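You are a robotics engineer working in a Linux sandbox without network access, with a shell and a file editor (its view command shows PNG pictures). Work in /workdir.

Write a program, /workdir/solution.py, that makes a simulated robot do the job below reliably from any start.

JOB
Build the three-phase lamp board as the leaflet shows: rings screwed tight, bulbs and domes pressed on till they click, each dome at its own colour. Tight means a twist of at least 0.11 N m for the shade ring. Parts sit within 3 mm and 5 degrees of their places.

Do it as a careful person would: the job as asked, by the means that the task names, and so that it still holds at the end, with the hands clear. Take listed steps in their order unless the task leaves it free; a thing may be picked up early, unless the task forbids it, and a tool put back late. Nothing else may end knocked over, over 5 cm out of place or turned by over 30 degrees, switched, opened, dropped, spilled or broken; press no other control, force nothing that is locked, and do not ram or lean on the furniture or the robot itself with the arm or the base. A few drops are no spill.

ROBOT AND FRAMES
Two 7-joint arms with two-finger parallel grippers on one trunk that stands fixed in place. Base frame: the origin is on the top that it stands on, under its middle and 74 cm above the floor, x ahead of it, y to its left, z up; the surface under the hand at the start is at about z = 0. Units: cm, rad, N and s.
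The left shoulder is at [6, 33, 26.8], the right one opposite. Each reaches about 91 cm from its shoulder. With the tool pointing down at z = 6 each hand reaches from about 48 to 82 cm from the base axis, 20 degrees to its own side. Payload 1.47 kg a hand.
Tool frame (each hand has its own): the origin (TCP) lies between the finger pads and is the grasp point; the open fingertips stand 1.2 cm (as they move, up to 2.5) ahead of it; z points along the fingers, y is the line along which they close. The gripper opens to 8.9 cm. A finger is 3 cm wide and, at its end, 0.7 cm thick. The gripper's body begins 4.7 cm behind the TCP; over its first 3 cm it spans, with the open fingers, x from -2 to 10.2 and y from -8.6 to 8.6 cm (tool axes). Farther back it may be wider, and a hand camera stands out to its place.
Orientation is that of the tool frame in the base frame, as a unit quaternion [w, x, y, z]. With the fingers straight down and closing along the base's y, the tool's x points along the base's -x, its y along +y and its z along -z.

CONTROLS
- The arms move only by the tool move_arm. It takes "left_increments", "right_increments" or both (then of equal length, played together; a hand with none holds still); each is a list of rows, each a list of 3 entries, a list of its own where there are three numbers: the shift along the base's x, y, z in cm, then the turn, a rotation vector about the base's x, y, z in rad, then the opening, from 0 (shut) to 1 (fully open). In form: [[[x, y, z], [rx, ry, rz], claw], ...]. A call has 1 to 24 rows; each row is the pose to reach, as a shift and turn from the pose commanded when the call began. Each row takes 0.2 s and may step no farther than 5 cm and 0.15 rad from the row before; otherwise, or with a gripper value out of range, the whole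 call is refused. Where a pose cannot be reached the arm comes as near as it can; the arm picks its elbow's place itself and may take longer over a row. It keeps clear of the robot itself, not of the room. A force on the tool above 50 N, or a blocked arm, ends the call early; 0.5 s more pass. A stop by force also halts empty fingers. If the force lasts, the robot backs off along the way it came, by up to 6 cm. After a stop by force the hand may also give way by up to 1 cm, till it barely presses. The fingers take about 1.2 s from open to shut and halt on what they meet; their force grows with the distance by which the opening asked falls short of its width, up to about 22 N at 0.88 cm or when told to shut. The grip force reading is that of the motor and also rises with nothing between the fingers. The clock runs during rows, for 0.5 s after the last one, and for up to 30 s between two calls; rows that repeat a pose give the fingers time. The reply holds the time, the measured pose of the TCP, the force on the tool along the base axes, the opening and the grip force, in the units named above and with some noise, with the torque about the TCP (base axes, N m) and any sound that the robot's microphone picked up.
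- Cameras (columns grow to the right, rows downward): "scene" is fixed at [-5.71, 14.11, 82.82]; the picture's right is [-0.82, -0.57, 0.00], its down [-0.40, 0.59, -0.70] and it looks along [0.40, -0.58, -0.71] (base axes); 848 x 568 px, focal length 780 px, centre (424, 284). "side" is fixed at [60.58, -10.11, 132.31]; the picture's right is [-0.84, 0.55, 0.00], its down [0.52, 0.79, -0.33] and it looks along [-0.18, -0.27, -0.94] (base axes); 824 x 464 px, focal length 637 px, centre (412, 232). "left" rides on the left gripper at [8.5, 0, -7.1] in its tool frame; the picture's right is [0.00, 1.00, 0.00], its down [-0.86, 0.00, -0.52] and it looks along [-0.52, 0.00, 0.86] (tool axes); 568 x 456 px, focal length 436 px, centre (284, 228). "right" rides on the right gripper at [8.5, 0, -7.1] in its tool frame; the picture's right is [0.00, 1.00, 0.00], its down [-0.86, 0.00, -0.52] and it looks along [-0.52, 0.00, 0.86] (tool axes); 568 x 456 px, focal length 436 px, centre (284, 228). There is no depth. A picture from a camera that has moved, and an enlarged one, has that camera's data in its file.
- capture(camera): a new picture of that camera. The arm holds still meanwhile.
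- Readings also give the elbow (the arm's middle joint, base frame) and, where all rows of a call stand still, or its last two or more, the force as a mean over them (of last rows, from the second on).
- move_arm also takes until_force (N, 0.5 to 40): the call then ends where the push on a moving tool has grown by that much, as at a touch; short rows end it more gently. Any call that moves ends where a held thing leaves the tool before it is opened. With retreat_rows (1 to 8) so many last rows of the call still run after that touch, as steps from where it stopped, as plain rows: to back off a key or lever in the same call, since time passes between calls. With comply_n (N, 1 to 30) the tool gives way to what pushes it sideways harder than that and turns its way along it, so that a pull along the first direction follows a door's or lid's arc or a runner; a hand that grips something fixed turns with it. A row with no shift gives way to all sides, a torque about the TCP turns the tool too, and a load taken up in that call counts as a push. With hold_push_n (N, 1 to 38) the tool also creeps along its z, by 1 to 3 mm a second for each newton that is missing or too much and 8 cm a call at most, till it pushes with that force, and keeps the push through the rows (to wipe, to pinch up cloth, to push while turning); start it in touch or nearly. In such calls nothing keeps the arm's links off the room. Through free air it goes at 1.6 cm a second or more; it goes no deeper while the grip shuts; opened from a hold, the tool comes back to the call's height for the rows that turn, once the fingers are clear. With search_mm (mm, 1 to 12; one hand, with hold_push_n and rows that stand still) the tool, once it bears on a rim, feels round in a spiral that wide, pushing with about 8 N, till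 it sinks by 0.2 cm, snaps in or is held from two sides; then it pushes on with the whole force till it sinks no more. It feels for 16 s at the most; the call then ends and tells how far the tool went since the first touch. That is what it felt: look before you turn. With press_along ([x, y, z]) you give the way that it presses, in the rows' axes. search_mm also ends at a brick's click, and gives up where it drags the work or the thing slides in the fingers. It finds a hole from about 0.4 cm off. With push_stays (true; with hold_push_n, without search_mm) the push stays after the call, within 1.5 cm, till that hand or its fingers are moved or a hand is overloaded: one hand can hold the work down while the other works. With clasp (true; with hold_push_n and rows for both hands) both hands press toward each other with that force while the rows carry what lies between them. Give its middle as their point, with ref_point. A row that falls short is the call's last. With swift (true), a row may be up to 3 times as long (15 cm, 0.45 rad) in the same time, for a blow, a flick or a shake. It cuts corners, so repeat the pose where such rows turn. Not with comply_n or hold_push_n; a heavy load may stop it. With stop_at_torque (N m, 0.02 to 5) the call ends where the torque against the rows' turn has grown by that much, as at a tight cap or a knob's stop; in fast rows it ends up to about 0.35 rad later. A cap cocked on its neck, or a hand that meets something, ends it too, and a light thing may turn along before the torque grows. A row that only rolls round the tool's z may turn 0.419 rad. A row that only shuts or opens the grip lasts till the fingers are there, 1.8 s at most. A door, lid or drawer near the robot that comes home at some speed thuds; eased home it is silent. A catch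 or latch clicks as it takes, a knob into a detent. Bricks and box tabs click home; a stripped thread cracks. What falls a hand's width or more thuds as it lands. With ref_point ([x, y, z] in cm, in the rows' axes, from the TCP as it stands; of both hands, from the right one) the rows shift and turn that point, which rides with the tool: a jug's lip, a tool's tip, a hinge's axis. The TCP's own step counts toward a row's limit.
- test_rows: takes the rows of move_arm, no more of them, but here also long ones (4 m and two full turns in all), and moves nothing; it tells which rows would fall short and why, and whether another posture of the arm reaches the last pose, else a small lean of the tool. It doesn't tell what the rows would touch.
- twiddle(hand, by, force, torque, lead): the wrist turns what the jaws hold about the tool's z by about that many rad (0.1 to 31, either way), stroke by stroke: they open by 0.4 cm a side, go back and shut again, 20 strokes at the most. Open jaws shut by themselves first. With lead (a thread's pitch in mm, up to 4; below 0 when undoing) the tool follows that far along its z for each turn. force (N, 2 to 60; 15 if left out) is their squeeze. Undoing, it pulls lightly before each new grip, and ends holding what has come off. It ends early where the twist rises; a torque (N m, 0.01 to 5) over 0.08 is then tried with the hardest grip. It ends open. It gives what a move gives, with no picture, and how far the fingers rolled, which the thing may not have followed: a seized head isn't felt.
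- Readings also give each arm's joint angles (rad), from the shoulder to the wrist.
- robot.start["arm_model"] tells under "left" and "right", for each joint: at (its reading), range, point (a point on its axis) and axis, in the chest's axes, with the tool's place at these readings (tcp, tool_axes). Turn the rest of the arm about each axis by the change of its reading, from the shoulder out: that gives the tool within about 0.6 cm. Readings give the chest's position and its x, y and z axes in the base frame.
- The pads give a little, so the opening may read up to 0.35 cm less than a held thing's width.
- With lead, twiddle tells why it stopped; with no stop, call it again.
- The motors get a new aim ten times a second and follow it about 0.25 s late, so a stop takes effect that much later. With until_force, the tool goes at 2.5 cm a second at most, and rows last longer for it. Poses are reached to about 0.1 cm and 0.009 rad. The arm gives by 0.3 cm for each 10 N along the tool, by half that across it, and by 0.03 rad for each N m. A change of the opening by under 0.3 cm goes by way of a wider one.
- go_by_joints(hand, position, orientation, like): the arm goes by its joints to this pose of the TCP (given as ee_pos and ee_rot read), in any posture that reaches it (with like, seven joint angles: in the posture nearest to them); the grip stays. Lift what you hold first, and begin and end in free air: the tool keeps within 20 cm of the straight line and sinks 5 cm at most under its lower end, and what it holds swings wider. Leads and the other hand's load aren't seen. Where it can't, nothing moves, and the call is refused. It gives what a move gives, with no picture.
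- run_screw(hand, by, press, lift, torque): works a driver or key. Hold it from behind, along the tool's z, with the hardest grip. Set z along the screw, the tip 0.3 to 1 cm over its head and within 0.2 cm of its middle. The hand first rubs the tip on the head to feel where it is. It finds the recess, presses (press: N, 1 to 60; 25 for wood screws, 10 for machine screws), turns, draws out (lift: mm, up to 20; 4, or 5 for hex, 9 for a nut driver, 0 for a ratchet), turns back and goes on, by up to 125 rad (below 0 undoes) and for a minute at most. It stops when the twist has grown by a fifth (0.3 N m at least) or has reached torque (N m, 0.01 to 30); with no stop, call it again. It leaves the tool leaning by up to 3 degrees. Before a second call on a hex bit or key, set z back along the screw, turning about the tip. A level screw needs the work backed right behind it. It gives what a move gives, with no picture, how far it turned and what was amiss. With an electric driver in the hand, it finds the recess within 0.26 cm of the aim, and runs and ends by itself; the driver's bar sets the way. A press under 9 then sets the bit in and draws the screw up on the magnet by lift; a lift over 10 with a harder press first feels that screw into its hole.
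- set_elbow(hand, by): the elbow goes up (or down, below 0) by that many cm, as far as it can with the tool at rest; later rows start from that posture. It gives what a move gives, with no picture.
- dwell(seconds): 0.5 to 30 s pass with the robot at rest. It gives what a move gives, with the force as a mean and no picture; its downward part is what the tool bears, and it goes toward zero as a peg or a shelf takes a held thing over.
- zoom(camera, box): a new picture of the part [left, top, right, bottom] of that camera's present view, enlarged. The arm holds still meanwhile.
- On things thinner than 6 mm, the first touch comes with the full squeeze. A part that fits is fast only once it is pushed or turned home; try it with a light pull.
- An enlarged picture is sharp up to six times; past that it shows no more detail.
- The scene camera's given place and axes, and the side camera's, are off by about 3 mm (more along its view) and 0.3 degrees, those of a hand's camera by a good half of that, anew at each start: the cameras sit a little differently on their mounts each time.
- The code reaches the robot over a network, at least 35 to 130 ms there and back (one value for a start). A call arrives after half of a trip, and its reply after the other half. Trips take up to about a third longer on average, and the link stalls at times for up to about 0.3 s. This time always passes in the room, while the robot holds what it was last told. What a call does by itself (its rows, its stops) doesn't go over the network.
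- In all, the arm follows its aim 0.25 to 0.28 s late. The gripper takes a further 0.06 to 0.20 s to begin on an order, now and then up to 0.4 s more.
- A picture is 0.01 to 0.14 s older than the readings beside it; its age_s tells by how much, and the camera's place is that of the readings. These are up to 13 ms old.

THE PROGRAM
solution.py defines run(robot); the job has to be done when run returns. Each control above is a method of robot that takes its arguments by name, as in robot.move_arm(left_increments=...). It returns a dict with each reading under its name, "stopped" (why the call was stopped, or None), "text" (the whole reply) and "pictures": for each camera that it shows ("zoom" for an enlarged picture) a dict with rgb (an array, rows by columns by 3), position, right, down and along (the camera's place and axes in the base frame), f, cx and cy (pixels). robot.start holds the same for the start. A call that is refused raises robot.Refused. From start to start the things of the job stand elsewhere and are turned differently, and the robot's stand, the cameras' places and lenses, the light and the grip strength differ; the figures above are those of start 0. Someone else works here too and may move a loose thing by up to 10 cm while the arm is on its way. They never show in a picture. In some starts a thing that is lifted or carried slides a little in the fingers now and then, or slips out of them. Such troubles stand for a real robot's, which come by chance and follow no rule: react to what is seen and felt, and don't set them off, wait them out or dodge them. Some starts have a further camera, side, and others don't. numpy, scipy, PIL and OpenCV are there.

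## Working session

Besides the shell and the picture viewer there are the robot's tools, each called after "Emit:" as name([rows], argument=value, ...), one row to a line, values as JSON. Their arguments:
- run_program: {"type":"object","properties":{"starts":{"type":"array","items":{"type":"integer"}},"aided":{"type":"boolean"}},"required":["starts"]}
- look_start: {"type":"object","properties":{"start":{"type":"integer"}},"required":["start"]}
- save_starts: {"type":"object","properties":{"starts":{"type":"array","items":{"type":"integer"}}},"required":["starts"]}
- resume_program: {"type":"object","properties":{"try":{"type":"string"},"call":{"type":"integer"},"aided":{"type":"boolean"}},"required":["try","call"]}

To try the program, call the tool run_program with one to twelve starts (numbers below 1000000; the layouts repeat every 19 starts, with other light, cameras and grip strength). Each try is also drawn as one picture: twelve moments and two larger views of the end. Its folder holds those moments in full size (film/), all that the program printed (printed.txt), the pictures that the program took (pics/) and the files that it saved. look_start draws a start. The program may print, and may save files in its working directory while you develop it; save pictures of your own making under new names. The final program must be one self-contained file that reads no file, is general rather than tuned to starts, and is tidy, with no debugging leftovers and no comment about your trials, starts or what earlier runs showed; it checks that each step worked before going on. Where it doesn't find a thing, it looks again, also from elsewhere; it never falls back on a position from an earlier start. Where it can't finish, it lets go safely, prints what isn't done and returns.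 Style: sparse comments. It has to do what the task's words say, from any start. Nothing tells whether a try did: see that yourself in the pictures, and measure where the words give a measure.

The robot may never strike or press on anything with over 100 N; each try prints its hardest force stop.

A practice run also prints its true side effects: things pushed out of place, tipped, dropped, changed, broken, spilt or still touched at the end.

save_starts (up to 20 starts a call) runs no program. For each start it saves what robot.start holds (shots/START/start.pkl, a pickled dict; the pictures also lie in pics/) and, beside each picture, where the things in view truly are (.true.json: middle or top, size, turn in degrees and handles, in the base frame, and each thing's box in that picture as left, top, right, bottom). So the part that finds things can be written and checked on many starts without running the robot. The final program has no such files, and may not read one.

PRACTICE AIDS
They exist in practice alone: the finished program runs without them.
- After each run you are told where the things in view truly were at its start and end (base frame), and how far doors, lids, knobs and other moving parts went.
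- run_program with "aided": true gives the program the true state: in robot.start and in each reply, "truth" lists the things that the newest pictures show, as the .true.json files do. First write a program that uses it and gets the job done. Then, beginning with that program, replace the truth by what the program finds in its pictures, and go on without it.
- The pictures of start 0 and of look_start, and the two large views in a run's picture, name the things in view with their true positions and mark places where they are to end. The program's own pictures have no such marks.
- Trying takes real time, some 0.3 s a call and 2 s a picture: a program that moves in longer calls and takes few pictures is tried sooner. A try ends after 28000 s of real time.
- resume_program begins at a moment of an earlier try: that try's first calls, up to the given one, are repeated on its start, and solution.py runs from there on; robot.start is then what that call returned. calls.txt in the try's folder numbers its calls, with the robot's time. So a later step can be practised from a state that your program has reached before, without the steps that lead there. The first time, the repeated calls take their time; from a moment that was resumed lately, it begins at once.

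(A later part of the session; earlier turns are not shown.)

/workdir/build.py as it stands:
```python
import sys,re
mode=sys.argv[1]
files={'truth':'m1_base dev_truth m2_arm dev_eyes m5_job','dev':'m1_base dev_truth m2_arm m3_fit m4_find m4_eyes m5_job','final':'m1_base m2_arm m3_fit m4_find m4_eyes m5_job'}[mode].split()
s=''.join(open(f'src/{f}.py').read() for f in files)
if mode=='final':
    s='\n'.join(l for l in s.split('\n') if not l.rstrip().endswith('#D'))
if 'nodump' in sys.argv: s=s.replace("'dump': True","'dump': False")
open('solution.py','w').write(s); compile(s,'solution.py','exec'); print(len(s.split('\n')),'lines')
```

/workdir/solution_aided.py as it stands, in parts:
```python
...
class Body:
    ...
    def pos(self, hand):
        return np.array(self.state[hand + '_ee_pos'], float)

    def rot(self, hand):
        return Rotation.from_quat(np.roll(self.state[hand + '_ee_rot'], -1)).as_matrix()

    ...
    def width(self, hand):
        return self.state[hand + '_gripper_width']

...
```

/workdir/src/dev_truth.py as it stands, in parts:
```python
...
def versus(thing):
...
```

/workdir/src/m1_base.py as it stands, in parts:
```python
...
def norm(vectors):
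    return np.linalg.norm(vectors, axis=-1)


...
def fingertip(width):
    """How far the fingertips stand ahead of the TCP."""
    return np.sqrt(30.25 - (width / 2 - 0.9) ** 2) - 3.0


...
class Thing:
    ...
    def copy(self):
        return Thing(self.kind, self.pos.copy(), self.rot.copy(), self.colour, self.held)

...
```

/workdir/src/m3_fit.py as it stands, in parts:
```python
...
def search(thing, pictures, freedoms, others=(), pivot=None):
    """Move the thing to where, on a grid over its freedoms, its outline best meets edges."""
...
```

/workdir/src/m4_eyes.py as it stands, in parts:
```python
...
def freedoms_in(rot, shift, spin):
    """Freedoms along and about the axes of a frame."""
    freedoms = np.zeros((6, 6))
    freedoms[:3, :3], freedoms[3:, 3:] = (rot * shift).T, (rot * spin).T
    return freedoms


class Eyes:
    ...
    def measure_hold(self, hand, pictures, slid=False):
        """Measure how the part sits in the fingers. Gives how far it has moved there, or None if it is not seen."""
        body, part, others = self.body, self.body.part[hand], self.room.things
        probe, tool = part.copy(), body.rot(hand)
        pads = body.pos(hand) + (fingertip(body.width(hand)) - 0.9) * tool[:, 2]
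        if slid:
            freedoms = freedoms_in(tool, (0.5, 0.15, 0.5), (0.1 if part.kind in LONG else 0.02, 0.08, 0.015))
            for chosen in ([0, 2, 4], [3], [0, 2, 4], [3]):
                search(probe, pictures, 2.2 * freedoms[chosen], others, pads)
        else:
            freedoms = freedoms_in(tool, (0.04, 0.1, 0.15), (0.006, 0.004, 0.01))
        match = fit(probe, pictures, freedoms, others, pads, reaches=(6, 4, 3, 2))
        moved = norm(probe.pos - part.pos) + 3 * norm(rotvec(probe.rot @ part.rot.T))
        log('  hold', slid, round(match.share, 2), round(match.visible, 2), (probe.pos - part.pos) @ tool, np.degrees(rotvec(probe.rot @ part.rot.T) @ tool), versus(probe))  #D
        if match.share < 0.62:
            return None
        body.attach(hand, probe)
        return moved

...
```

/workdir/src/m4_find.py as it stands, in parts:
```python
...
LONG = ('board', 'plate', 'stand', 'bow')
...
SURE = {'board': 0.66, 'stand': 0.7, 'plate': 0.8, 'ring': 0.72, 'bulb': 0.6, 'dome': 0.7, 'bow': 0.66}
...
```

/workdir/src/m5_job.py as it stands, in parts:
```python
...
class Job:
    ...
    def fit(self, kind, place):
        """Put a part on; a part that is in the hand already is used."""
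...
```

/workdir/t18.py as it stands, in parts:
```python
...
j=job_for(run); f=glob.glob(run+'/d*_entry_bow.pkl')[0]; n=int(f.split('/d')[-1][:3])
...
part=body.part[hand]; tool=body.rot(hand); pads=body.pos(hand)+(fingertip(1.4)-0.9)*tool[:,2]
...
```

```bash
cd /workdir && cat src/m3_fit.py
```

```text
# ---------------------------------------------------------------- shapes and their fit to pictures

def disc(radius, z, x=0.0, count=32):
    angles = headings(count)
    return np.c_[x + radius * np.cos(angles), radius * np.sin(angles), np.full(count, z)]


def lathe(profile, x=0.0, count=32):
    return np.vstack([disc(radius, z, x, count) for radius, z in profile])


def block(xs, ys, zs):
    return np.array([(x, y, z) for x in xs for y in ys for z in zs], float)


def rod(radius, first, last):
    """A round bar along x."""
    ring = np.roll(disc(radius, 0, count=16), 1, 1)
    return np.vstack([ring + first, ring + last])


@dataclass(eq=False)
class Edge:
    """The outline of a convex piece. Tone: lighter (1) or darker (-1) inside than outside."""
    points: np.ndarray
    tone: int = 0
    weight: float = 1.0
    window: tuple = None


def bore(radius, low, high, x=0.0, tone=0):
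    """A hole that is looked through: each rim counts where the other one lets it be seen."""
    return [Edge(disc(radius, z, x), tone, window=(x, far, radius)) for z, far in ((low, high), (high, low))]


def faces(points):
    return np.unique(ConvexHull(points).equations.round(5), axis=0)


LABEL_Y = -3.9
GLASS = [(0.72, 1.4), (1.05, 2.2), (1.05, 3.95), (0.52, 4.65)]
DOME = [(1.7, 0), (1.7, 4.5), (1.57, 4.9), (1.3, 5.25), (0.9, 5.55), (0.3, 5.72)]
EDGES = {
    'board': [Edge(block((-11.5, 11.5), (-4.8, 4.8), [BOARD_TOP]))]
    + [Edge(block((x - 1.7, x + 1.7), (LABEL_Y - 0.65, LABEL_Y + 0.65), [BOARD_TOP + 0.03])) for x in HOLDERS]
    + [Edge(disc(0.75, HOLDER_TOP, x), -1, 1.5) for x in HOLDERS]
    + [Edge(disc(1.22, HOLDER_TOP, x)) for x in HOLDERS]
    + [Edge(disc(0.31, BOARD_TOP, x), -1) for x in (-BOW_SPAN, BOW_SPAN)],
    'plate': [Edge(block((-11.2, 11.2), (-2.8, 2.8), (0, 0.4)))]
    + [edge for x in HOLDERS for edge in bore(1.45, 0, 0.4, x)]
    + [edge for x in (-BOW_SPAN, BOW_SPAN) for edge in bore(0.45, 0, 0.4, x)],
    'ring': [Edge(disc(1.97, 1.2)), Edge(disc(1.47, 1.2))],
    'held ring': [Edge(lathe([(1.97, 0), (1.97, 1.2)]), -1)] + bore(1.47, 0, 1.2, tone=1),
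    'bulb': [Edge(lathe(GLASS), 1), Edge(disc(1.05, 3.95), 1, 0.5)],
    'held bulb': [Edge(lathe(GLASS)), Edge(lathe([(0.7, 0), (0.7, 1.6)]))],
    'dome': [Edge(lathe(DOME))],
    'stand': [Edge(block((-11.5, 11.5), (-2.5, 2.5), [3.6]))],
    'bow': [Edge(rod(0.7, (-4.5, 0, BOW_BAR), (4.5, 0, BOW_BAR)), -1), Edge(rod(0.3, (-8.8, 0, BOW_BAR), (8.8, 0, BOW_BAR)))]
    + [Edge(lathe([(0.3, 0), (0.3, 10.6)], x, 16)) for x in (-BOW_SPAN, BOW_SPAN)],
}
# What hides other things, as convex pieces.
BULK = {kind: [faces(piece) for piece in pieces] for kind, pieces in {
    'board': [block((-11.4, 11.4), (-4.7, 4.7), (0, 3.9))] + [lathe([(1.45, 4), (1.15, 6.85)], x, 12) for x in HOLDERS],
    'plate': [block((-11.25, 11.25), (y, 2.85 * np.sign(y)), (0, 0.4)) for y in (-1, 1)]
    + [block(xs, (-1, 1), (0, 0.4)) for xs in ((-11.25, -7), (-5, -1), (1, 5), (7, 11.25))],
    'ring': [lathe([(2.1, 0), (2.1, 1.2)], 0, 12)],
    'bulb': [lathe([(0.8, 0), (1.15, 2.0), (1.15, 4.0), (0.5, 4.75)], 0, 12)],
    'dome': [lathe([(1.8, 0), (1.8, 4.6), (0.8, 5.8)], 0, 12)],
    'stand': [block((-11.4, 11.4), (-2.4, 2.4), (0, 3.5))],
    'bow': [rod(0.8, (-4.6, 0, BOW_BAR), (4.6, 0, BOW_BAR)), rod(0.4, (-10, 0, BOW_BAR), (10, 0, BOW_BAR))]
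    + [lathe([(0.4, 0), (0.4, BOW_BAR)], x, 8) for x in (-BOW_SPAN, BOW_SPAN)],
}.items()}
# What a part hides of itself.
CORE = {'board': BULK['board'], 'bulb': [faces(lathe(GLASS, 0, 12) * [0.93, 0.93, 1])],
        'bow': [faces(rod(0.62, (-4.3, 0, BOW_BAR), (4.3, 0, BOW_BAR)))]}


def finger_pieces(width):
    half, tip = width / 2, fingertip(width)
    pieces = [np.vstack([block((-1.6, 1.6), (half - 0.1, half + 0.9), [tip + 0.1]),
                         block((-1.6, 1.6), (half - 0.1, half + 1.6), (tip - 1.4, tip - 8))]),
              block((-2.1, 2.1), (half + 0.2, half + 3.6), (tip - 3.4, tip - 8))]
    return [piece * [1, side, 1] for piece in pieces for side in (1, -1)]


def behind(eye, points, pieces):
    """Which points a convex piece hides from the eye."""
    hidden = np.zeros(len(points), bool)
    for planes in pieces:
        near, far = planes[:, :3] @ eye + planes[:, 3], points @ planes[:, :3].T + planes[:, 3]
        with np.errstate(divide='ignore', invalid='ignore'):
            crossing = near / (near - far)
        enter = np.where(far < near, crossing, 0).max(1)
        leave = np.where(far >= near, crossing, 1).min(1)
        hidden |= np.maximum(enter, 0) < np.minimum(leave, 1)
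    return hidden


class Picture:
    """A picture with its camera. `mount` is the camera's error: a shift and a turn in its own axes."""

    def __init__(self, data, mount=None):
        self.rgb = np.asarray(data['rgb'])
        self.size = np.array(self.rgb.shape[1::-1])
        self.f, self.centre = data['f'], np.array([data['cx'], data['cy']]) - 0.5
        axes = Rotation.from_matrix(np.transpose([data['right'], data['down'], data['along']])).as_matrix()
        self.given = np.array(data['position'], float), axes
        self.mount = np.zeros(6) if mount is None else mount
        self.smooth = cv2.GaussianBlur(self.rgb.astype(np.float32), (0, 0), 0.7)
        self.covers = []
        self.blind = np.zeros(self.rgb.shape[:2], np.uint8)
        logs = np.log(cv2.GaussianBlur(self.smooth, (0, 0), 0.7) + 8)
        self.hues = logs[..., [1, 0, 2]] - logs[..., [1]] * np.float32([0, 1, 1])

    def blind_to(self, balls):
        """Leave out the parts of the picture that show these balls."""
        (pos, rot), centres, radii = self.pose(), balls[:, :3], balls[:, 3]
        u, v = np.meshgrid(*[np.arange(3.5, size + 4, 8) for size in self.size])
        rays = unit(np.dstack([u - self.centre[0], v - self.centre[1], np.full(u.shape, self.f)])) @ rot.T
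        reach = norm(centres - pos)
        hit = (rays @ (centres - pos).T > np.sqrt(np.maximum(reach ** 2 - radii ** 2, 0)))[..., reach > radii].any(-1)
        self.blind = np.kron(hit, np.ones((8, 8), np.uint8))

    def pose(self):
        pos, rot = self.given
        return pos + rot @ self.mount[:3], rot @ turn(self.mount[3:])

    def project(self, points):
        pos, rot = self.pose()
        local = (points - pos) @ rot
        return self.centre + self.f * local[..., :2] / np.maximum(local[..., 2:], 0.5)

    def sample(self, layer, pixels):
        pixels = np.asarray(pixels, np.float32)
        return cv2.remap(layer, pixels[..., 0], pixels[..., 1], cv2.INTER_LINEAR, borderMode=cv2.BORDER_REPLICATE)

    def sees(self, points, things=()):
        pos, rot = self.pose()
        pixels = self.project(points)
        seen = ((pixels > 3) & (pixels < self.size - 4)).all(-1) & ((points - pos) @ rot[:, 2] > 2)
        seen[seen] = self.blind[tuple(pixels[seen].astype(int).T[::-1])] == 0
        for place, pieces in self.covers + [(thing, BULK[thing.kind]) for thing in things]:
            seen[seen] = ~behind(place.local(pos), place.local(points[seen]), pieces)
        return seen

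    def pull(self, points, normals):
        """How a point's picture moves along its normal as the point moves."""
        pos, rot = self.pose()
        local = (points - pos) @ rot
        slant = (normals * local[:, :2]).sum(1) / local[:, 2]
        return np.c_[normals, -slant] @ rot.T * (self.f / local[:, 2:])


SOFT, FAINT = 1.0, 0.025


class Outline:
    """Points along the visible edges of a thing in a picture."""

    def __init__(self, picture, thing, others=(), step=3.0):
        self.picture, self.thing = picture, thing
        eye = thing.local(picture.pose()[0])
        rows = []
        for edge in thing.held and EDGES.get('held ' + thing.kind) or EDGES[thing.kind]:
            local, normals = self.trace(edge.points, step)
            keep = np.ones(len(local), bool)
            if edge.window:
                x, z, radius = edge.window
                crossing = eye + (local - eye) * (z - eye[2]) / (local[:, 2:] - eye[2])
                keep = np.hypot(crossing[:, 0] - x, crossing[:, 1]) < radius
            rows.append(np.c_[local, normals, np.tile([edge.tone, edge.weight], (len(local), 1))][keep])
        self.all = len(rows := np.vstack(rows))
        rows = rows[~behind(eye, rows[:, :3], CORE.get(thing.kind, []))]
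        rows = rows[picture.sees(thing.at(rows[:, :3]), [other for other in others if other is not thing])]
        self.local, self.normals, self.tone, self.weight = rows[:, :3], rows[:, 3:5], rows[:, 5], rows[:, 6]

    def trace(self, corners, step):
        pos, rot = self.picture.pose()
        depth = (self.thing.at(corners) - pos) @ rot[:, 2]
        if depth.min() < 1:
            return np.zeros((0, 3)), np.zeros((0, 2))
        pixels = self.picture.project(self.thing.at(corners))
        first = cv2.convexHull(pixels.astype(np.float32), returnPoints=False)[:, 0]
        last = np.roll(first, -1)
        sides = pixels[last] - pixels[first]
        ends = np.cumsum(norm(sides))
        marks = np.arange(min(step, ends[-1]) / 2, ends[-1], step)
        k = np.searchsorted(ends, marks)
        share = 1 - (ends[k] - marks) / norm(sides)[k]
        share = share * depth[first[k]] / (share * depth[first[k]] + (1 - share) * depth[last[k]])
        local = corners[first[k]] + share[:, None] * (corners[last[k]] - corners[first[k]])
        return local, unit(sides[k] @ [[0, -1], [1, 0]])

    def contrast(self, slope, level):
        """Edge strength from the colours' slope along the outward normal; none if the tone is wrong."""
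        light = slope.mean(-1)
        strength = np.sqrt(light ** 2 + 3 * slope.var(-1)) / (level + 25)
        return np.where(light * self.tone[:, None] > 0, 0, strength)

    def offsets(self, reach):
        """How far along its normal each point's edge lies, and how sure that is (0 to 1)."""
        along = np.arange(-int(reach) - 7, int(reach) + 8.0)
        pixels = self.picture.project(self.thing.at(self.local))[:, None] + along[:, None] * self.normals[:, None]
        sideways = (self.normals @ [[0, 1], [-1, 0]])[:, None]
        profile = sum(self.picture.sample(self.picture.smooth, pixels + shift * sideways) for shift in (-1, 0, 1)) / 3
        level = ndimage.uniform_filter1d(profile.mean(-1), 9, axis=1)[:, 1:-1]
        slope = (profile[:, 2:] - profile[:, :-2]) / 2
        strength = self.contrast(slope - SOFT * ndimage.gaussian_filter1d(slope, 3.5, axis=1), level)
        raw = strength * (level + 25)
        left, middle, right = raw[:, :-2], raw[:, 1:-1], raw[:, 2:]
        place = along[2:-2] + 0.5 * (right - left) / np.maximum(2 * middle - left - right, 1e-6)
        sure = np.clip(strength[:, 1:-1] / FAINT, 0, 1) ** 2 * ((middle > left) & (middle >= right))
        sure *= np.abs(along[2:-2]) <= reach + 1
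        merit = np.sqrt(strength[:, 1:-1]) * sure * np.exp(-0.5 * (along[2:-2] / (0.6 * reach)) ** 2)
        best = np.arange(len(merit)), merit.argmax(1)
        return np.where(sure[best] > 0, place[best], 0), sure[best]

    def offsets_to(self, guide):
        gone = self.picture.project(guide.at(self.local)) - self.picture.project(self.thing.at(self.local))
        return (gone * self.normals).sum(1), np.ones(len(gone))

    def agreement(self, shifts):
        """For each set of shifts of the points, the sum of the edge strengths that they come to lie on."""
        picture = self.picture
        blurred = cv2.GaussianBlur(picture.smooth, (0, 0), 1.0)
        soft = cv2.GaussianBlur(picture.smooth, (0, 0), 3.5)
        pixels = picture.project(self.thing.at(self.local)[:, None] + shifts)
        inner, outer = (picture.sample(blurred - SOFT * soft, pixels + side * self.normals[:, None]) for side in (-1.2, 1.2))
        strength = self.contrast((outer - inner) / 2.4, picture.sample(soft, pixels).mean(-1))
        return self.weight @ np.tanh(strength / FAINT)


@dataclass
class Match:
    """Share of the visible outline that lies on edges, share that is visible, and doubt along each freedom."""
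    share: float
    visible: float
    doubt: np.ndarray


def on_table(shift, spin=0.0):
    """Freedoms (shift and turn, each as large as its likely error) of a thing that stands."""
    return np.diag([shift, shift, 0, 0, 0, spin])[[0, 1, 5] if spin else [0, 1]]


def displace(thing, motion, pivot):
    thing.pos = pivot + motion[:3] + turn(motion[3:]) @ (thing.pos - pivot)
    thing.rot = turn(motion[3:]) @ thing.rot


def search(thing, pictures, freedoms, others=(), pivot=None):
    """Move the thing to where, on a grid over its freedoms, its outline best meets edges."""
    pivot = thing.pos if pivot is None else pivot
    outlines = [Outline(picture, thing, others, 4.0) for picture in pictures]
    total = sum(len(outline.local) for outline in outlines)
    outlines = [Outline(picture, thing, others, max(4.0, total / 50)) for picture in pictures]
    outlines = [outline for outline in outlines if len(outline.local)]
    if not outlines:
        return
    motions, spans = [], []
    for outline in outlines:
        points = thing.at(outline.local)
        motions.append(freedoms[:, :3] + np.cross(freedoms[:, 3:], (points - pivot)[:, None]))
        spans.append(np.abs(np.einsum('nkj,nj->nk', motions[-1], outline.picture.pull(points, outline.normals))))
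    counts = np.ceil(np.percentile(np.vstack(spans), 90, axis=0) / 2.2).astype(int).clip(0, 24)
    while np.prod(2 * counts + 1) > 9000:
        counts[counts.argmax()] -= 1
    grid = np.stack(np.meshgrid(*[np.arange(-n, n + 1) / max(n, 1) for n in counts]), -1).reshape(-1, len(counts))
    merit = sum(outline.agreement(grid @ motion) for outline, motion in zip(outlines, motions))
    displace(thing, grid[np.argmax(merit * (1 - 0.06 * (grid ** 2).sum(1)))] @ freedoms, pivot)


MOUNT_DOUBT = np.array([0.2, 0.2, 0.3, 0.004, 0.004, 0.004])


def fit(thing, pictures, freedoms, others=(), pivot=None, mount=None, reaches=(3, 2, 2), guides=None):
    """Least squares on the edges. With `mount`, the error of the pictures' camera is found as well."""
    pivot = np.array(thing.pos if pivot is None else pivot)
    count = len(freedoms)
    gone = np.r_[np.zeros(count), [] if mount is None else mount / MOUNT_DOUBT]
    for reach in reaches:
        outlines = [Outline(picture, thing, others) for picture in pictures]
        whole = sum(outline.all for outline in outlines)
        outlines = [outline for outline in outlines if len(outline.local)]
        if not outlines:
            return Match(0.0, 0.0, np.ones(count))
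        rows = []
        for outline in outlines:
            points = thing.at(outline.local)
            pull = outline.picture.pull(points, outline.normals)
            jac = np.c_[pull, np.cross(points - pivot, pull)] @ freedoms.T
            if mount is not None:
                pos, rot = outline.picture.pose()
                jac = np.c_[jac, -np.c_[pull @ rot, np.cross(points - pos, pull) @ rot] * MOUNT_DOUBT]
            found = outline.offsets(reach) if guides is None else outline.offsets_to(guides[outline.picture])
            rows.append(np.c_[(*found, outline.weight, jac)])
        rows = np.vstack(rows)
        offset, sure, weight, jac = rows[:, 0], rows[:, 1], rows[:, 2], rows[:, 3:]
        step = np.zeros(len(gone))
        for scale in np.linspace(0.6, 0.25, 5) * reach:
            trust = 0.3 * sure * weight / (1 + ((offset - jac @ step) / scale) ** 2) ** 2
            information = jac.T @ (jac * trust[:, None]) + np.eye(len(gone))
            step = np.linalg.solve(information, jac.T @ (trust * offset) - gone)
        gone += step
        displace(thing, step[:count] @ freedoms, pivot)
        pivot += step[:count] @ freedoms[:, :3]
        if mount is not None:
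            mount += step[count:] * MOUNT_DOUBT
    on_edge = sure * (np.abs(offset - jac @ step) < 1.5)
    return Match(on_edge.mean(), len(rows) / whole, np.sqrt(np.diag(np.linalg.inv(information)))[:count])
```

```bash
cd /workdir && cat src/m4_find.py; cat src/dev_truth.py; cat st.py; cat t18.py; cat th.py
```

```text
# ---------------------------------------------------------------- finding things

CELL = 0.25
XS, YS = np.arange(-12, 80, CELL), np.arange(-100, 70, CELL)
COLOURS = ('red', 'yellow', 'blue')
# What each kind looks like from above, and the height at which its outline is widest.
LOOKS = {'board': ('vivid', 4.0), 'plate': ('pale', 1.5), 'stand': ('wood', 3.6), 'bulb': ('pale', 4.0),
         'dome': (None, 4.3)}
LONG = ('board', 'plate', 'stand', 'bow')


def level(z):
    return np.stack(np.broadcast_arrays(XS[:, None], YS, float(z)), -1)


def cells(length):
    return int(round(length / CELL))


def table_samples(picture):
    """The nearly grey colours that a picture shows in front of the robot."""
    points = level(0)[cells(22):cells(56):4, cells(25):cells(130):4].reshape(-1, 3)
    hues = picture.sample(picture.hues, picture.project(points)[None])[0][picture.sees(points)]
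    return hues[(np.abs(hues[:, 1:]) < 0.2).all(1)]


def commonest(hues):
    if not len(hues):
        return np.array([4.6, -0.05, 0.02])
    crowd = norm(hues[:, None, 1:] - hues[::len(hues) // 100 + 1, 1:]) < 0.04
    return np.median(hues[crowd[:, crowd.sum(0).argmax()]], 0)


def looks(name, hues):
    """Which of these colours, taken relative to the table's, are of the named sort."""
    light, red, blue = np.moveaxis(hues, -1, 0)
    warm = red - blue
    return {'table': (np.abs(warm) < 0.065) & (light < 0.55),
            'vivid': np.abs(warm) > 0.36,
            'paper': (warm > 0.08) & (warm < 0.38),
            'pale': (np.abs(warm - 0.17) < 0.22) & (light + 2 * warm > 0.4),
            'wood': (warm > 0.36) & (red < 0.9) & (blue > -1.0),
            'black': (np.abs(warm - 0.1) < 0.22) & (light < 0.2),
            'red': red > 0.8,
            'yellow': (blue < -0.85) & (red < 0.6),
            'blue': warm < -0.45}[name]


def top_views(pictures, z, layer):
    """For each picture: a layer of it laid onto the level z, and where that is seen."""
    points = level(z)
    return [(picture.sample(layer(picture).astype(np.float32), picture.project(points)), picture.sees(points))
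            for picture in pictures]


def evidence(pictures, name, z):
    """From above: 1 where the named colour is seen, -1 where another one is, 0 where nothing is."""
    views = top_views(pictures, z, lambda picture: looks(name, picture.hues))
    return sum((2 * view - 1) * seen for view, seen in views) / np.maximum(1, sum(seen for _, seen in views))


def correlate(layer, template):
    return cv2.filter2D(layer.astype(np.float32), -1, template.astype(np.float32), borderType=cv2.BORDER_CONSTANT)


def peaks(score, least, apart):
    found = np.argwhere((score == ndimage.maximum_filter(score, cells(apart))) & (score > least))
    return sorted(map(tuple, found), key=lambda cell: -score[cell])


def blobs(kind, colour, pictures):
    """Likely places of a thing: where its colour fills its shape and ends round it."""
    name, z = LOOKS[kind]
    _, length, width, rounding, _ = SOLIDS[kind][0]
    layer = evidence(pictures, name or colour, z)
    span = cells(length + rounding + 2)
    dx, dy = np.mgrid[-span:span + 1, -span:span + 1] * CELL
    yaws = np.arange(0, np.pi, 0.07) if kind in LONG else [0.0]
    best, turned = np.full(layer.shape, -1.0), np.zeros(layer.shape)
    for yaw in yaws:
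        along, across = dx * np.cos(yaw) + dy * np.sin(yaw), dy * np.cos(yaw) - dx * np.sin(yaw)
        distance = outside(np.abs(along) - length, np.abs(across) - width) - rounding
        inner, outer = (distance < -0.1) & (distance > -1.5), (distance > 0.2) & (distance < 1.0)
        score = correlate(layer, inner / inner.sum() - outer / outer.sum()) / 2
        turned[score > best], best = yaw, np.maximum(best, score)
    return [Thing(kind, np.array([XS[i], YS[j], 0.0]), rz(turned[i, j]), colour) for i, j in peaks(best, 0.3, 3)[:12]]


def annuli(pictures):
    """Likely places of rings, whose colour says little: where edges run round both rims."""
    dx, dy = np.mgrid[-10:11, -10:11] * CELL
    rims = sum(np.exp(-0.5 * ((np.hypot(dx, dy) - radius) / 0.12) ** 2) for radius in (1.47, 1.97))
    template = rims * np.exp(-2j * np.arctan2(dy, dx)) / rims.sum()
    best = np.zeros((len(XS), len(YS)))
    for view, seen in top_views(pictures, HEIGHT['ring'], lambda picture: picture.hues):
        slopes = np.gradient(view, axis=0) + 1j * np.gradient(view, axis=1)
        field = (slopes ** 2 * [1, 4, 4]).sum(-1)
        field *= seen / (np.abs(field) + 0.03 ** 2)
        best = np.maximum(best, correlate(field.real, template.real) - correlate(field.imag, template.imag))
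    return [Thing('ring', np.array([XS[i], YS[j], 0.0])) for i, j in peaks(best, 0.3, 2)[:30]]


SKIN = {'board': ('vivid', block((-10, -8.5, -3, 3, 8.5, 10), (-3.8, 3.8), [BOARD_TOP])),
        'plate': ('paper', block((-10, -8, -3, 3, 8, 10), (-2, 2), [0.4])),
        'stand': ('wood', block((-8, -4, 0, 4, 8), (-1.8, 1.8), [3.6])),
        'bow': ('black', block(np.linspace(-4, 4, 12), [0], [BOW_BAR])),
        'ring': ('black', disc(1.72, 1.2)),
        'bulb': ('pale', disc(0.5, 3.9)),
        'dome': (None, disc(1.0, 4.0))}


def colour_fits(thing, pictures, others=()):
    name, skin = SKIN[thing.kind]
    others = [other for other in others if other is not thing]
    votes = [looks(name or thing.colour, picture.sample(picture.hues, picture.project(points)[None])[0])
             for picture in pictures if len(points := thing.at(skin)[picture.sees(thing.at(skin), others)])]
    return np.mean(np.concatenate(votes)) if votes else 1.0


# Heights at which a loose thing's underside may be, and how much of its outline must be on edges.
FLOORS = {'board': (0,), 'stand': (0,), 'plate': (1.2, 0), 'ring': (0,), 'bulb': (0, 0.4), 'dome': (0,), 'bow': (0.45,)}
SURE = {'board': 0.66, 'stand': 0.7, 'plate': 0.8, 'ring': 0.72, 'bulb': 0.6, 'dome': 0.7, 'bow': 0.66}


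def locate(thing, pictures, others=(), reach=1.0, strict=1.0):
    """Put a thing that stands about where it is thought to onto its pictures. Gives its merit, 0 if it is not there."""
    spin = 0.05 if thing.kind in LONG else 0.0
    probe = thing.copy()
    others = [other for other in others if other is not thing]
    search(probe, pictures, on_table(reach, spin), others)
    match = fit(probe, pictures, on_table(0.5, spin), others)
    colour = colour_fits(probe, pictures, others)
    DEV['match'] = np.array([match.share, match.visible, colour, match.doubt.max()])  #D
    if match.share < strict * SURE[thing.kind] or match.doubt.max() > 0.3 or colour < (0.3 if thing.kind == 'board' else 0.7):
        return 0.0
    thing.pos, thing.rot = probe.pos, probe.rot
    return match.share + 0.3 * colour


def versions(thing):
    """The ways in which a thing that is seen at a place may stand there."""
    spins = (0, np.pi) if thing.kind == 'board' else (0,)
    if thing.kind == 'stand':
        return [Thing('stand', thing.pos, thing.rot)]
    return [Thing(thing.kind, thing.pos + z * UP, thing.rot @ rz(spin), thing.colour)
            for z in FLOORS[thing.kind] for spin in spins]


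def find(kind, colour, pictures, room, known):
    """Things of a kind that the pictures show apart from the known ones, the surest first."""
    def free(thing):
        middle = thing.pos[None] * [1, 1, 0] + 0.5 * UP
        taken = [solid for other in known + found if other.kind != 'bow' for solid in other.solids()]
        return (room.wall_gap(middle)[0] > 0.3 and middle[0, 1] > room.right_edge
                and solid_gap(middle, room.MAST_FOOT[:1] + taken)[0] > 0)

    found, merits = [], []
    for guess in annuli(pictures) if kind == 'ring' else blobs(kind, colour, pictures):
        if free(guess):
            reach, strict = (1.6, 0.7) if kind == 'board' else (1.0, 1.0)
            tries = [(locate(thing, pictures, known, reach, strict), thing) for thing in versions(guess)]
            merit, thing = max(tries, key=lambda pair: pair[0])
            if merit and free(thing):
                found.append(thing)
                merits.append(merit)
    return [found[k] for k in np.argsort(merits)[::-1]]


def label_colours(board, pictures):
    """The colour that is named at each holder, or None if the three are not seen."""
    labels = {}
    for x in HOLDERS:
        points = board.at(block(x + np.linspace(-1.2, 1.2, 5), [LABEL_Y], [BOARD_TOP]))
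        hues = np.vstack([picture.sample(picture.hues, picture.project(points)[None])[0][picture.sees(points, [board])]
                          for picture in pictures])
        if not len(hues):
            return None
        _, red, blue = np.median(hues, 0)
        labels[x] = 'blue' if blue > red else 'yellow' if -blue > 1.5 * red else 'red'
    return labels if len(set(labels.values())) == 3 else None


def map_room(room, pictures):
    """Set the table's right edge and the leaflets' feet. Gives where bare table is seen."""
    def opened(mask, x, y):
        return cv2.morphologyEx(mask.astype(np.uint8), cv2.MORPH_OPEN, np.ones((cells(x) | 1, cells(y) | 1))) > 0

    views = top_views(pictures, 0, lambda picture: looks('table', picture.hues))
    table = opened(sum((view > 0.5) & seen for view, seen in views) > 0, 0.75, 0.75)
    rows = np.r_[-200, YS[opened(table, 4, 1).any(0) & (YS < -30)], -30]
    room.right_edge = min(room.right_edge, rows[1:][np.diff(rows) > 3].max())
    sheet = opened(~table & (YS > room.right_edge), 8, 8) & opened(evidence(pictures, 'paper', 0) >= 0, 0.75, 6) & (XS > 44)[:, None]
    foot = np.where(sheet.any(0), XS[sheet.argmax(0)], 80)
    runs, first = [], 0
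    for k in range(1, len(YS) + 1):
        if k == len(YS) or np.ptp(foot[first:k + 1]) > 2:
            runs.append((YS[first] - 0.5, YS[k - 1] + 0.5, foot[first:k].min() - 0.2))
            first = k
    low, high, main = max((run for run in runs if 0 < run[0] - room.right_edge < 30),
                          key=lambda run: (run[2] < 64) * (run[1] - run[0]), default=(-200, 200, 45))
    room.far_wall = min(main, 55) + 19
    room.leaflets = [(low, high, main)] + [(left, right, max(x, main) if left < low else x)
                                           for left, right, x in runs if x < 64 and left != low]
    return table


import pickle, time
np.set_printoptions(precision=2, suppress=True, linewidth=170)
KIND = {'lamp board': 'board', 'front plate': 'plate', 'shade ring': 'ring', 'push-in bulb': 'bulb', 'guard bow': 'bow',
        'guard stand': 'stand', 'red lamp dome': 'dome', 'blue lamp dome': 'dome', 'yellow lamp dome': 'dome'}
DEV = {'n': 0, 'calls': 0, 'dump': True, 'truth': [], 'time': 0, 'log': None}


def log(*words):
    if DEV['log'] is None:
        DEV['log'] = open('log.txt', 'w')
    print(f'[{DEV["calls"]} {DEV["time"]:.0f}s]', *words, file=DEV['log'], flush=True)


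def trace(body, control, arguments, reply):
    DEV['calls'] += 1
    extra = {k: v for k, v in reply.items() if v and not k.startswith(
        ('left_', 'right_', 'chest', 'time', 'text', 'pictures', 'truth', 'stops so far', 'stopped in row')) and 'joints allow' not in k}
    if 'stopped' in extra and ('as much as was asked' in extra['stopped'] or 'amount asked' in extra['stopped']):
        del extra['stopped']
    if 'time' in reply:
        DEV['time'] = reply['time']
    if extra:
        log('      ', control, extra)
    if reply.get('truth'):
        DEV['truth'] = reply['truth']


def dump(body, picture, camera, tag):
    DEV['n'] += 1
    if DEV['dump']:
        record = dict(picture, png=cv2.imencode('.jpg', picture['rgb'], [cv2.IMWRITE_JPEG_QUALITY, 97, cv2.IMWRITE_JPEG_SAMPLING_FACTOR, cv2.IMWRITE_JPEG_SAMPLING_FACTOR_444])[1], rgb=None, camera=camera, tag=tag, truth=DEV['truth'],
                      hands={h: (body.pos(h), body.rot(h), body.width(h), body.joints(h)) for h in HANDS},
                      things=[(t.kind, t.pos, t.rot, t.colour, t.held) for t in body.room.things + [p for p in body.part.values() if p]],
                      mounts=DEV.get('mounts'), call=DEV['calls'])
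        pickle.dump(record, open(f'd{DEV["n"]:03d}_{tag}.pkl', 'wb'))


def as_thing(t):
    return Thing(KIND[t['name']], np.array([*t['centre'][:2], t['centre'][2] - t['size'][2] / 2 if t['tilt'] < 20 else 0]),
                 rz(np.radians(t['yaw'])), t['name'].split()[0] if 'dome' in t['name'] else '')


def versus(thing):
    mid = thing.at([0, 0, HEIGHT.get(thing.kind, {'board': 7, 'stand': 3.6}.get(thing.kind)) / 2])
    near = sorted([t for t in DEV['truth'] if KIND.get(t['name']) == thing.kind], key=lambda t: norm(t['centre'] - mid))
    text = f'{thing.colour}{thing.kind} {thing.pos} yaw {np.degrees(heading_of(thing.rot)):.1f} tilt {np.degrees(np.arccos(min(1, thing.rot[2, 2]))):.1f}'
    if near:
        t = near[0]
        error = mid - t['centre']
        text += f' | err {error} yaw {t["yaw"]} tilt {t["tilt"]}' + (' BIGERR' if norm(error) > 0.3 else '')
    return text


def feel(body, hand, words):
    log(f'    {words} F={body.state[hand + "_wrist_force"]} Mz={body.twist(hand)} w={body.width(hand)} z={body.pos(hand)[2]}')


import sys,re,glob,collections
# per kind: sequence of insert depths
out=collections.defaultdict(list)
for run in sys.argv[1:]:
    kind=None; seq=[]
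    for l in open(run+'/log.txt'):
        m=re.search(r"STEP (\w+) \('?(\w*)",l)
        if m:
            if seq: out[kind].append(run.split('start')[1]+':'+'>'.join(seq))
            kind=m.group(2); seq=[]
        m=re.search(r'insert \[ *(\S+) +(\S+) +(\S+?) *\]',l)
        if m: seq.append(f'{float(m.group(3)):.1f}')
        if 'went since' in l or 'gave up' in l: seq.append('S')
    if seq: out[kind].append(run.split('start')[1]+':'+'>'.join(seq))
for k,v in out.items(): print(k,' '.join(v))
from th import *
run='runs/025_start3'
j=job_for(run); f=glob.glob(run+'/d*_entry_bow.pkl')[0]; n=int(f.split('/d')[-1][:3])
a=replay(j,f); b=replay(j,glob.glob(f'{run}/d{n+1:03d}_*')[0]); j.eyes.set_right(b); hand='right'; body=j.body
part=body.part[hand]; tool=body.rot(hand); pads=body.pos(hand)+(fingertip(1.4)-0.9)*tool[:,2]
fr=freedoms_in(tool,(0.5,0.15,0.5),(0.1,0.08,0.015)); ims=[]
for seq in ([],[[3]],[[0,2,4]],[[3],[0,2,4]]):
    p=part.copy()
    for c in seq: search(p,[a,b],2.2*fr[c],j.room.things,pads); print('  ',c,versus(p))
    m=fit(p,[a,b],fr,j.room.things,pads,reaches=(6,4,3,2)); print(seq,round(m.share,2),versus(p))
    ims.append(draw(b,[p],j.room.things,2)[250:800,250:1000])
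mont(ims,'v/a.png',2)
# replay of dumped pictures with the state they were taken in
from t13 import *
def job_for(run):
    i=int(run.rstrip('/').split('start')[1])%19
    r=Rb(); r.start=pickle.load(open(f'shots/{i}/start.pkl','rb')); return Job(r)
def replay(j,f,prime=True):
    d=load(f); setstate(j.body,d); DEV['truth']=d['truth']
    for c,m in (d['mounts'] or {}).items(): j.eyes.mounts[c]=m.copy()
    if prime and d['camera'] not in j.eyes.greys:
        for g in sorted(glob.glob(os.path.dirname(f)+'/d*.pkl')):
            if g>=f or len(j.eyes.greys.get(d['camera'],[]))>=9: break
            e=pickle.load(open(g,'rb'))
            if e['camera']==d['camera']: e=load(g); setstate(j.body,e); j.eyes.develop(e['camera'],e)
        setstate(j.body,d)
    th=[Thing(k,p.copy(),r.copy(),c,h) for k,p,r,c,h in d['things']]
    for t in th[1:]: t.fitted=not t.held and t.pos[2]>1.4 and norm((t.pos-th[0].pos)[:2])<7
    j.room.things[:]=[t for t in th if not t.held]
    for h in HANDS: j.body.part[h]=j.body.hold[h]=j.body.load[h]=None
    for t in th:
        if t.held: j.body.attach(min(HANDS,key=lambda h:norm(j.body.pos(h)-t.pos)),t)
    p=j.eyes.develop(d['camera'],d); p.r=d
    return p
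import tf
def log(*w): print(*w)
tf.log=log
```

```bash
cd /workdir && python3 - <<'EOF'
import re
p='src/m4_eyes.py'; s=open(p).read()
old=s[s.index("        probe, tool = part.copy(), body.rot(hand)\n        pads"):s.index("        moved = norm(probe.pos - part.pos) + 3")]
new='''        tool = body.rot(hand)
        pads = body.pos(hand) + (fingertip(body.width(hand)) - 0.9) * tool[:, 2]
        slide, roll = [0, 2, 4], [3]
        if slid:
            freedoms = freedoms_in(tool, (0.5, 0.15, 0.5), (0.1 if part.kind in LONG else 0.02, 0.08, 0.015))
            orders = [[], [slide, roll, slide]] + [[roll, slide, roll]] * (part.kind in LONG)
        else:
            freedoms, orders = freedoms_in(tool, (0.04, 0.1, 0.15), (0.006, 0.004, 0.01)), [[]]
        tries = []
        for order in orders:
            probe = part.copy()
            for chosen in order:
                search(probe, pictures, 2.2 * freedoms[chosen], others, pads)
            tries.append((fit(probe, pictures, freedoms, others, pads, reaches=(6, 4, 3, 2)), probe))
        match, probe = max(tries, key=lambda pair: pair[0].share)
'''
s=s.replace(old,new); open(p,'w').write(s)
p='src/m4_find.py'; s=open(p).read()
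old=s[s.index("    if match.share < strict * SURE"):s.index("        return 0.0\n    thing.pos, thing.rot = probe")]
new='''    least_colour = 0.3 if thing.kind == 'board' or strict < 1 else 0.7
    if match.share < strict * SURE[thing.kind] or match.doubt.max() > 0.3 or colour < least_colour:
'''
s=s.replace(old,new); open(p,'w').write(s)
EOF
python3 build.py dev && cat >> t18.py <<'EOF'
print(j.eyes.measure_hold(hand,[a,b],slid=True), versus(body.part[hand]))
EOF
python3 t18.py 2>&1 | tail -5; cat tf.py | head -30; cat t13.py | head -40
```

```text
1896 lines
   [3] bow [ 34.72 -22.84   4.98] yaw 84.8 tilt 4.4 | err [-0.01  0.05  0.01] yaw 85.0 tilt 4
   [0, 2, 4] bow [ 34.72 -22.84   4.98] yaw 84.8 tilt 4.4 | err [-0.01  0.05  0.01] yaw 85.0 tilt 4
[[3], [0, 2, 4]] 0.87 bow [ 34.69 -22.87   4.89] yaw 85.0 tilt 4.8 | err [ 0.01  0.01 -0.08] yaw 85.0 tilt 4
  hold True 0.87 0.36 [-0.02 -0.87  0.06] [ 4.65  0.14 -0.16] bow [ 34.69 -22.87   4.89] yaw 85.0 tilt 4.8 | err [ 0.01  0.01 -0.08] yaw 85.0 tilt 4
1.1199842270728437 bow [ 34.69 -22.87   4.89] yaw 85.0 tilt 4.8 | err [ 0.01  0.01 -0.08] yaw 85.0 tilt 4
# offline harness
import glob,pickle,time,sys,os
src=''.join(open(f'/workdir/src/{f}.py').read() for f in ['m1_base','dev_truth','m2_arm','m3_fit']+['m4_find','m4_eyes']+['m5_job'])
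exec(compile(src,'all','exec'))
from dl import load,bgr
from mont import mont
RUNS=sorted(glob.glob('runs/023_start*'),key=lambda s:int(s.split('start')[1]))+['runs/022_start3']
def pic(r,mounts=None):
    p=Picture(r,None if mounts is None else mounts.get(r['camera'])); p.r=r
    if r['camera'] in HANDS:
        pos,rot,w,q=r['hands'][r['camera']]
        p.covers=[(Thing('hand',pos,rot),[faces(x) for x in finger_pieces(w)])]
    return p
def truths(r):
    out=[]
    for t in r['truth']:
        if t['name'] in KIND:
            th=as_thing(t); th.t=t
            if th.kind=='board': th.pos[2]=0
            out.append(th)
    return out
def draw(p,things,others=(),scale=2,crop=None):
    im=cv2.resize(np.ascontiguousarray(p.rgb[:,:,::-1]),None,fx=scale,fy=scale,interpolation=cv2.INTER_CUBIC)
    allp=[]
    for t in things:
        o=Outline(p,t,others)
        if not len(o.local): continue
        off,sure=o.offsets(2); uv=(p.project(t.at(o.local))+0.5)*scale-0.5
        allp.append(uv)
        for q,d,s in zip(uv,off,sure):
from tf import *
LAYOUTS=eval(open('src_aided/dev_eyes.py').readline().split('=',1)[1])
class Rb: pass
def mk(i):
    r=Rb(); r.start=pickle.load(open(f'shots/{i}/start.pkl','rb')); room=Room(); b=Body(r,room); e=Eyes(b,room)
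    return r,room,b,e
def setstate(b,r):
    for h,(pos,rot,w,q) in r['hands'].items():
        b.state[h+'_ee_pos']=pos; b.state[h+'_ee_rot']=np.roll(Rotation.from_matrix(rot).as_quat(),1); b.state[h+'_gripper_width']=w; b.state[h+'_joint angles']=q
def topmap(pics,table,room,true):
    views=top_views(pics,0,lambda p:p.smooth)
    im=sum(v*s[...,None] for v,s in views)/np.maximum(1,sum(s for v,s in views))[...,None]
    im=np.clip(im*1.3,0,255).astype(np.uint8)[...,::-1].copy()
    im[table]=im[table]*0.6+np.array([0,70,0])
    def P(x,y): return (int((y-YS[0])/CELL),int((x-XS[0])/CELL))
    cv2.line(im,P(-12,room.right_edge),P(80,room.right_edge),(0,0,255),1)
    cv2.line(im,P(room.far_wall,-100),P(room.far_wall,70),(0,0,255),1)
    for lo,hi,f in room.leaflets: cv2.line(im,P(f,lo),P(f,hi),(0,0,255),2)
    lo,hi,f=true[2]; cv2.line(im,P(f,lo),P(f,hi),(255,255,0),1);cv2.line(im,P(-12,true[1]),P(80,true[1]),(255,255,0),1)
    return np.ascontiguousarray(im[::-1,::-1])
if __name__=='__main__':
  ims=[];ims2=[]
  for i in range(19):
    r,room,b,e=mk(i); t0=time.time()
    pics=[e.develop(c,d) for c,d in r.start['pictures'].items()]
    pics=[p for p,c in zip(pics,r.start['pictures']) if len(table_samples(p))>60 and c not in sys.argv]
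    tb=map_room(room,pics)
    print(i,LAYOUTS[i][1:],'|',room.right_edge,room.far_wall,np.round([l for l in room.leaflets if l[1]-l[0]>2.5 or l[2]<52],0).astype(int).tolist(),round(time.time()-t0,1))
    ims.append(topmap(pics,tb,room,LAYOUTS[i]))
    run=[x for x in RUNS if x.endswith(f'start{i}')]
    if run:
        for f in sorted(glob.glob(run[0]+'/d*_survey.pkl'))[:4]:
            d=load(f); setstate(b,d); pics.append(e.develop(d['camera'],d))
        tb=map_room(room,pics)
        print('      ->',room.right_edge,room.far_wall,np.round([l for l in room.leaflets if l[1]-l[0]>2.5 or l[2]<52],0).astype(int).tolist())
        ims2.append(topmap(pics,tb,room,LAYOUTS[i]))
  mont(ims,'v/a.png',4,0.7); mont(ims2,'v/b.png',4,0.7)
```

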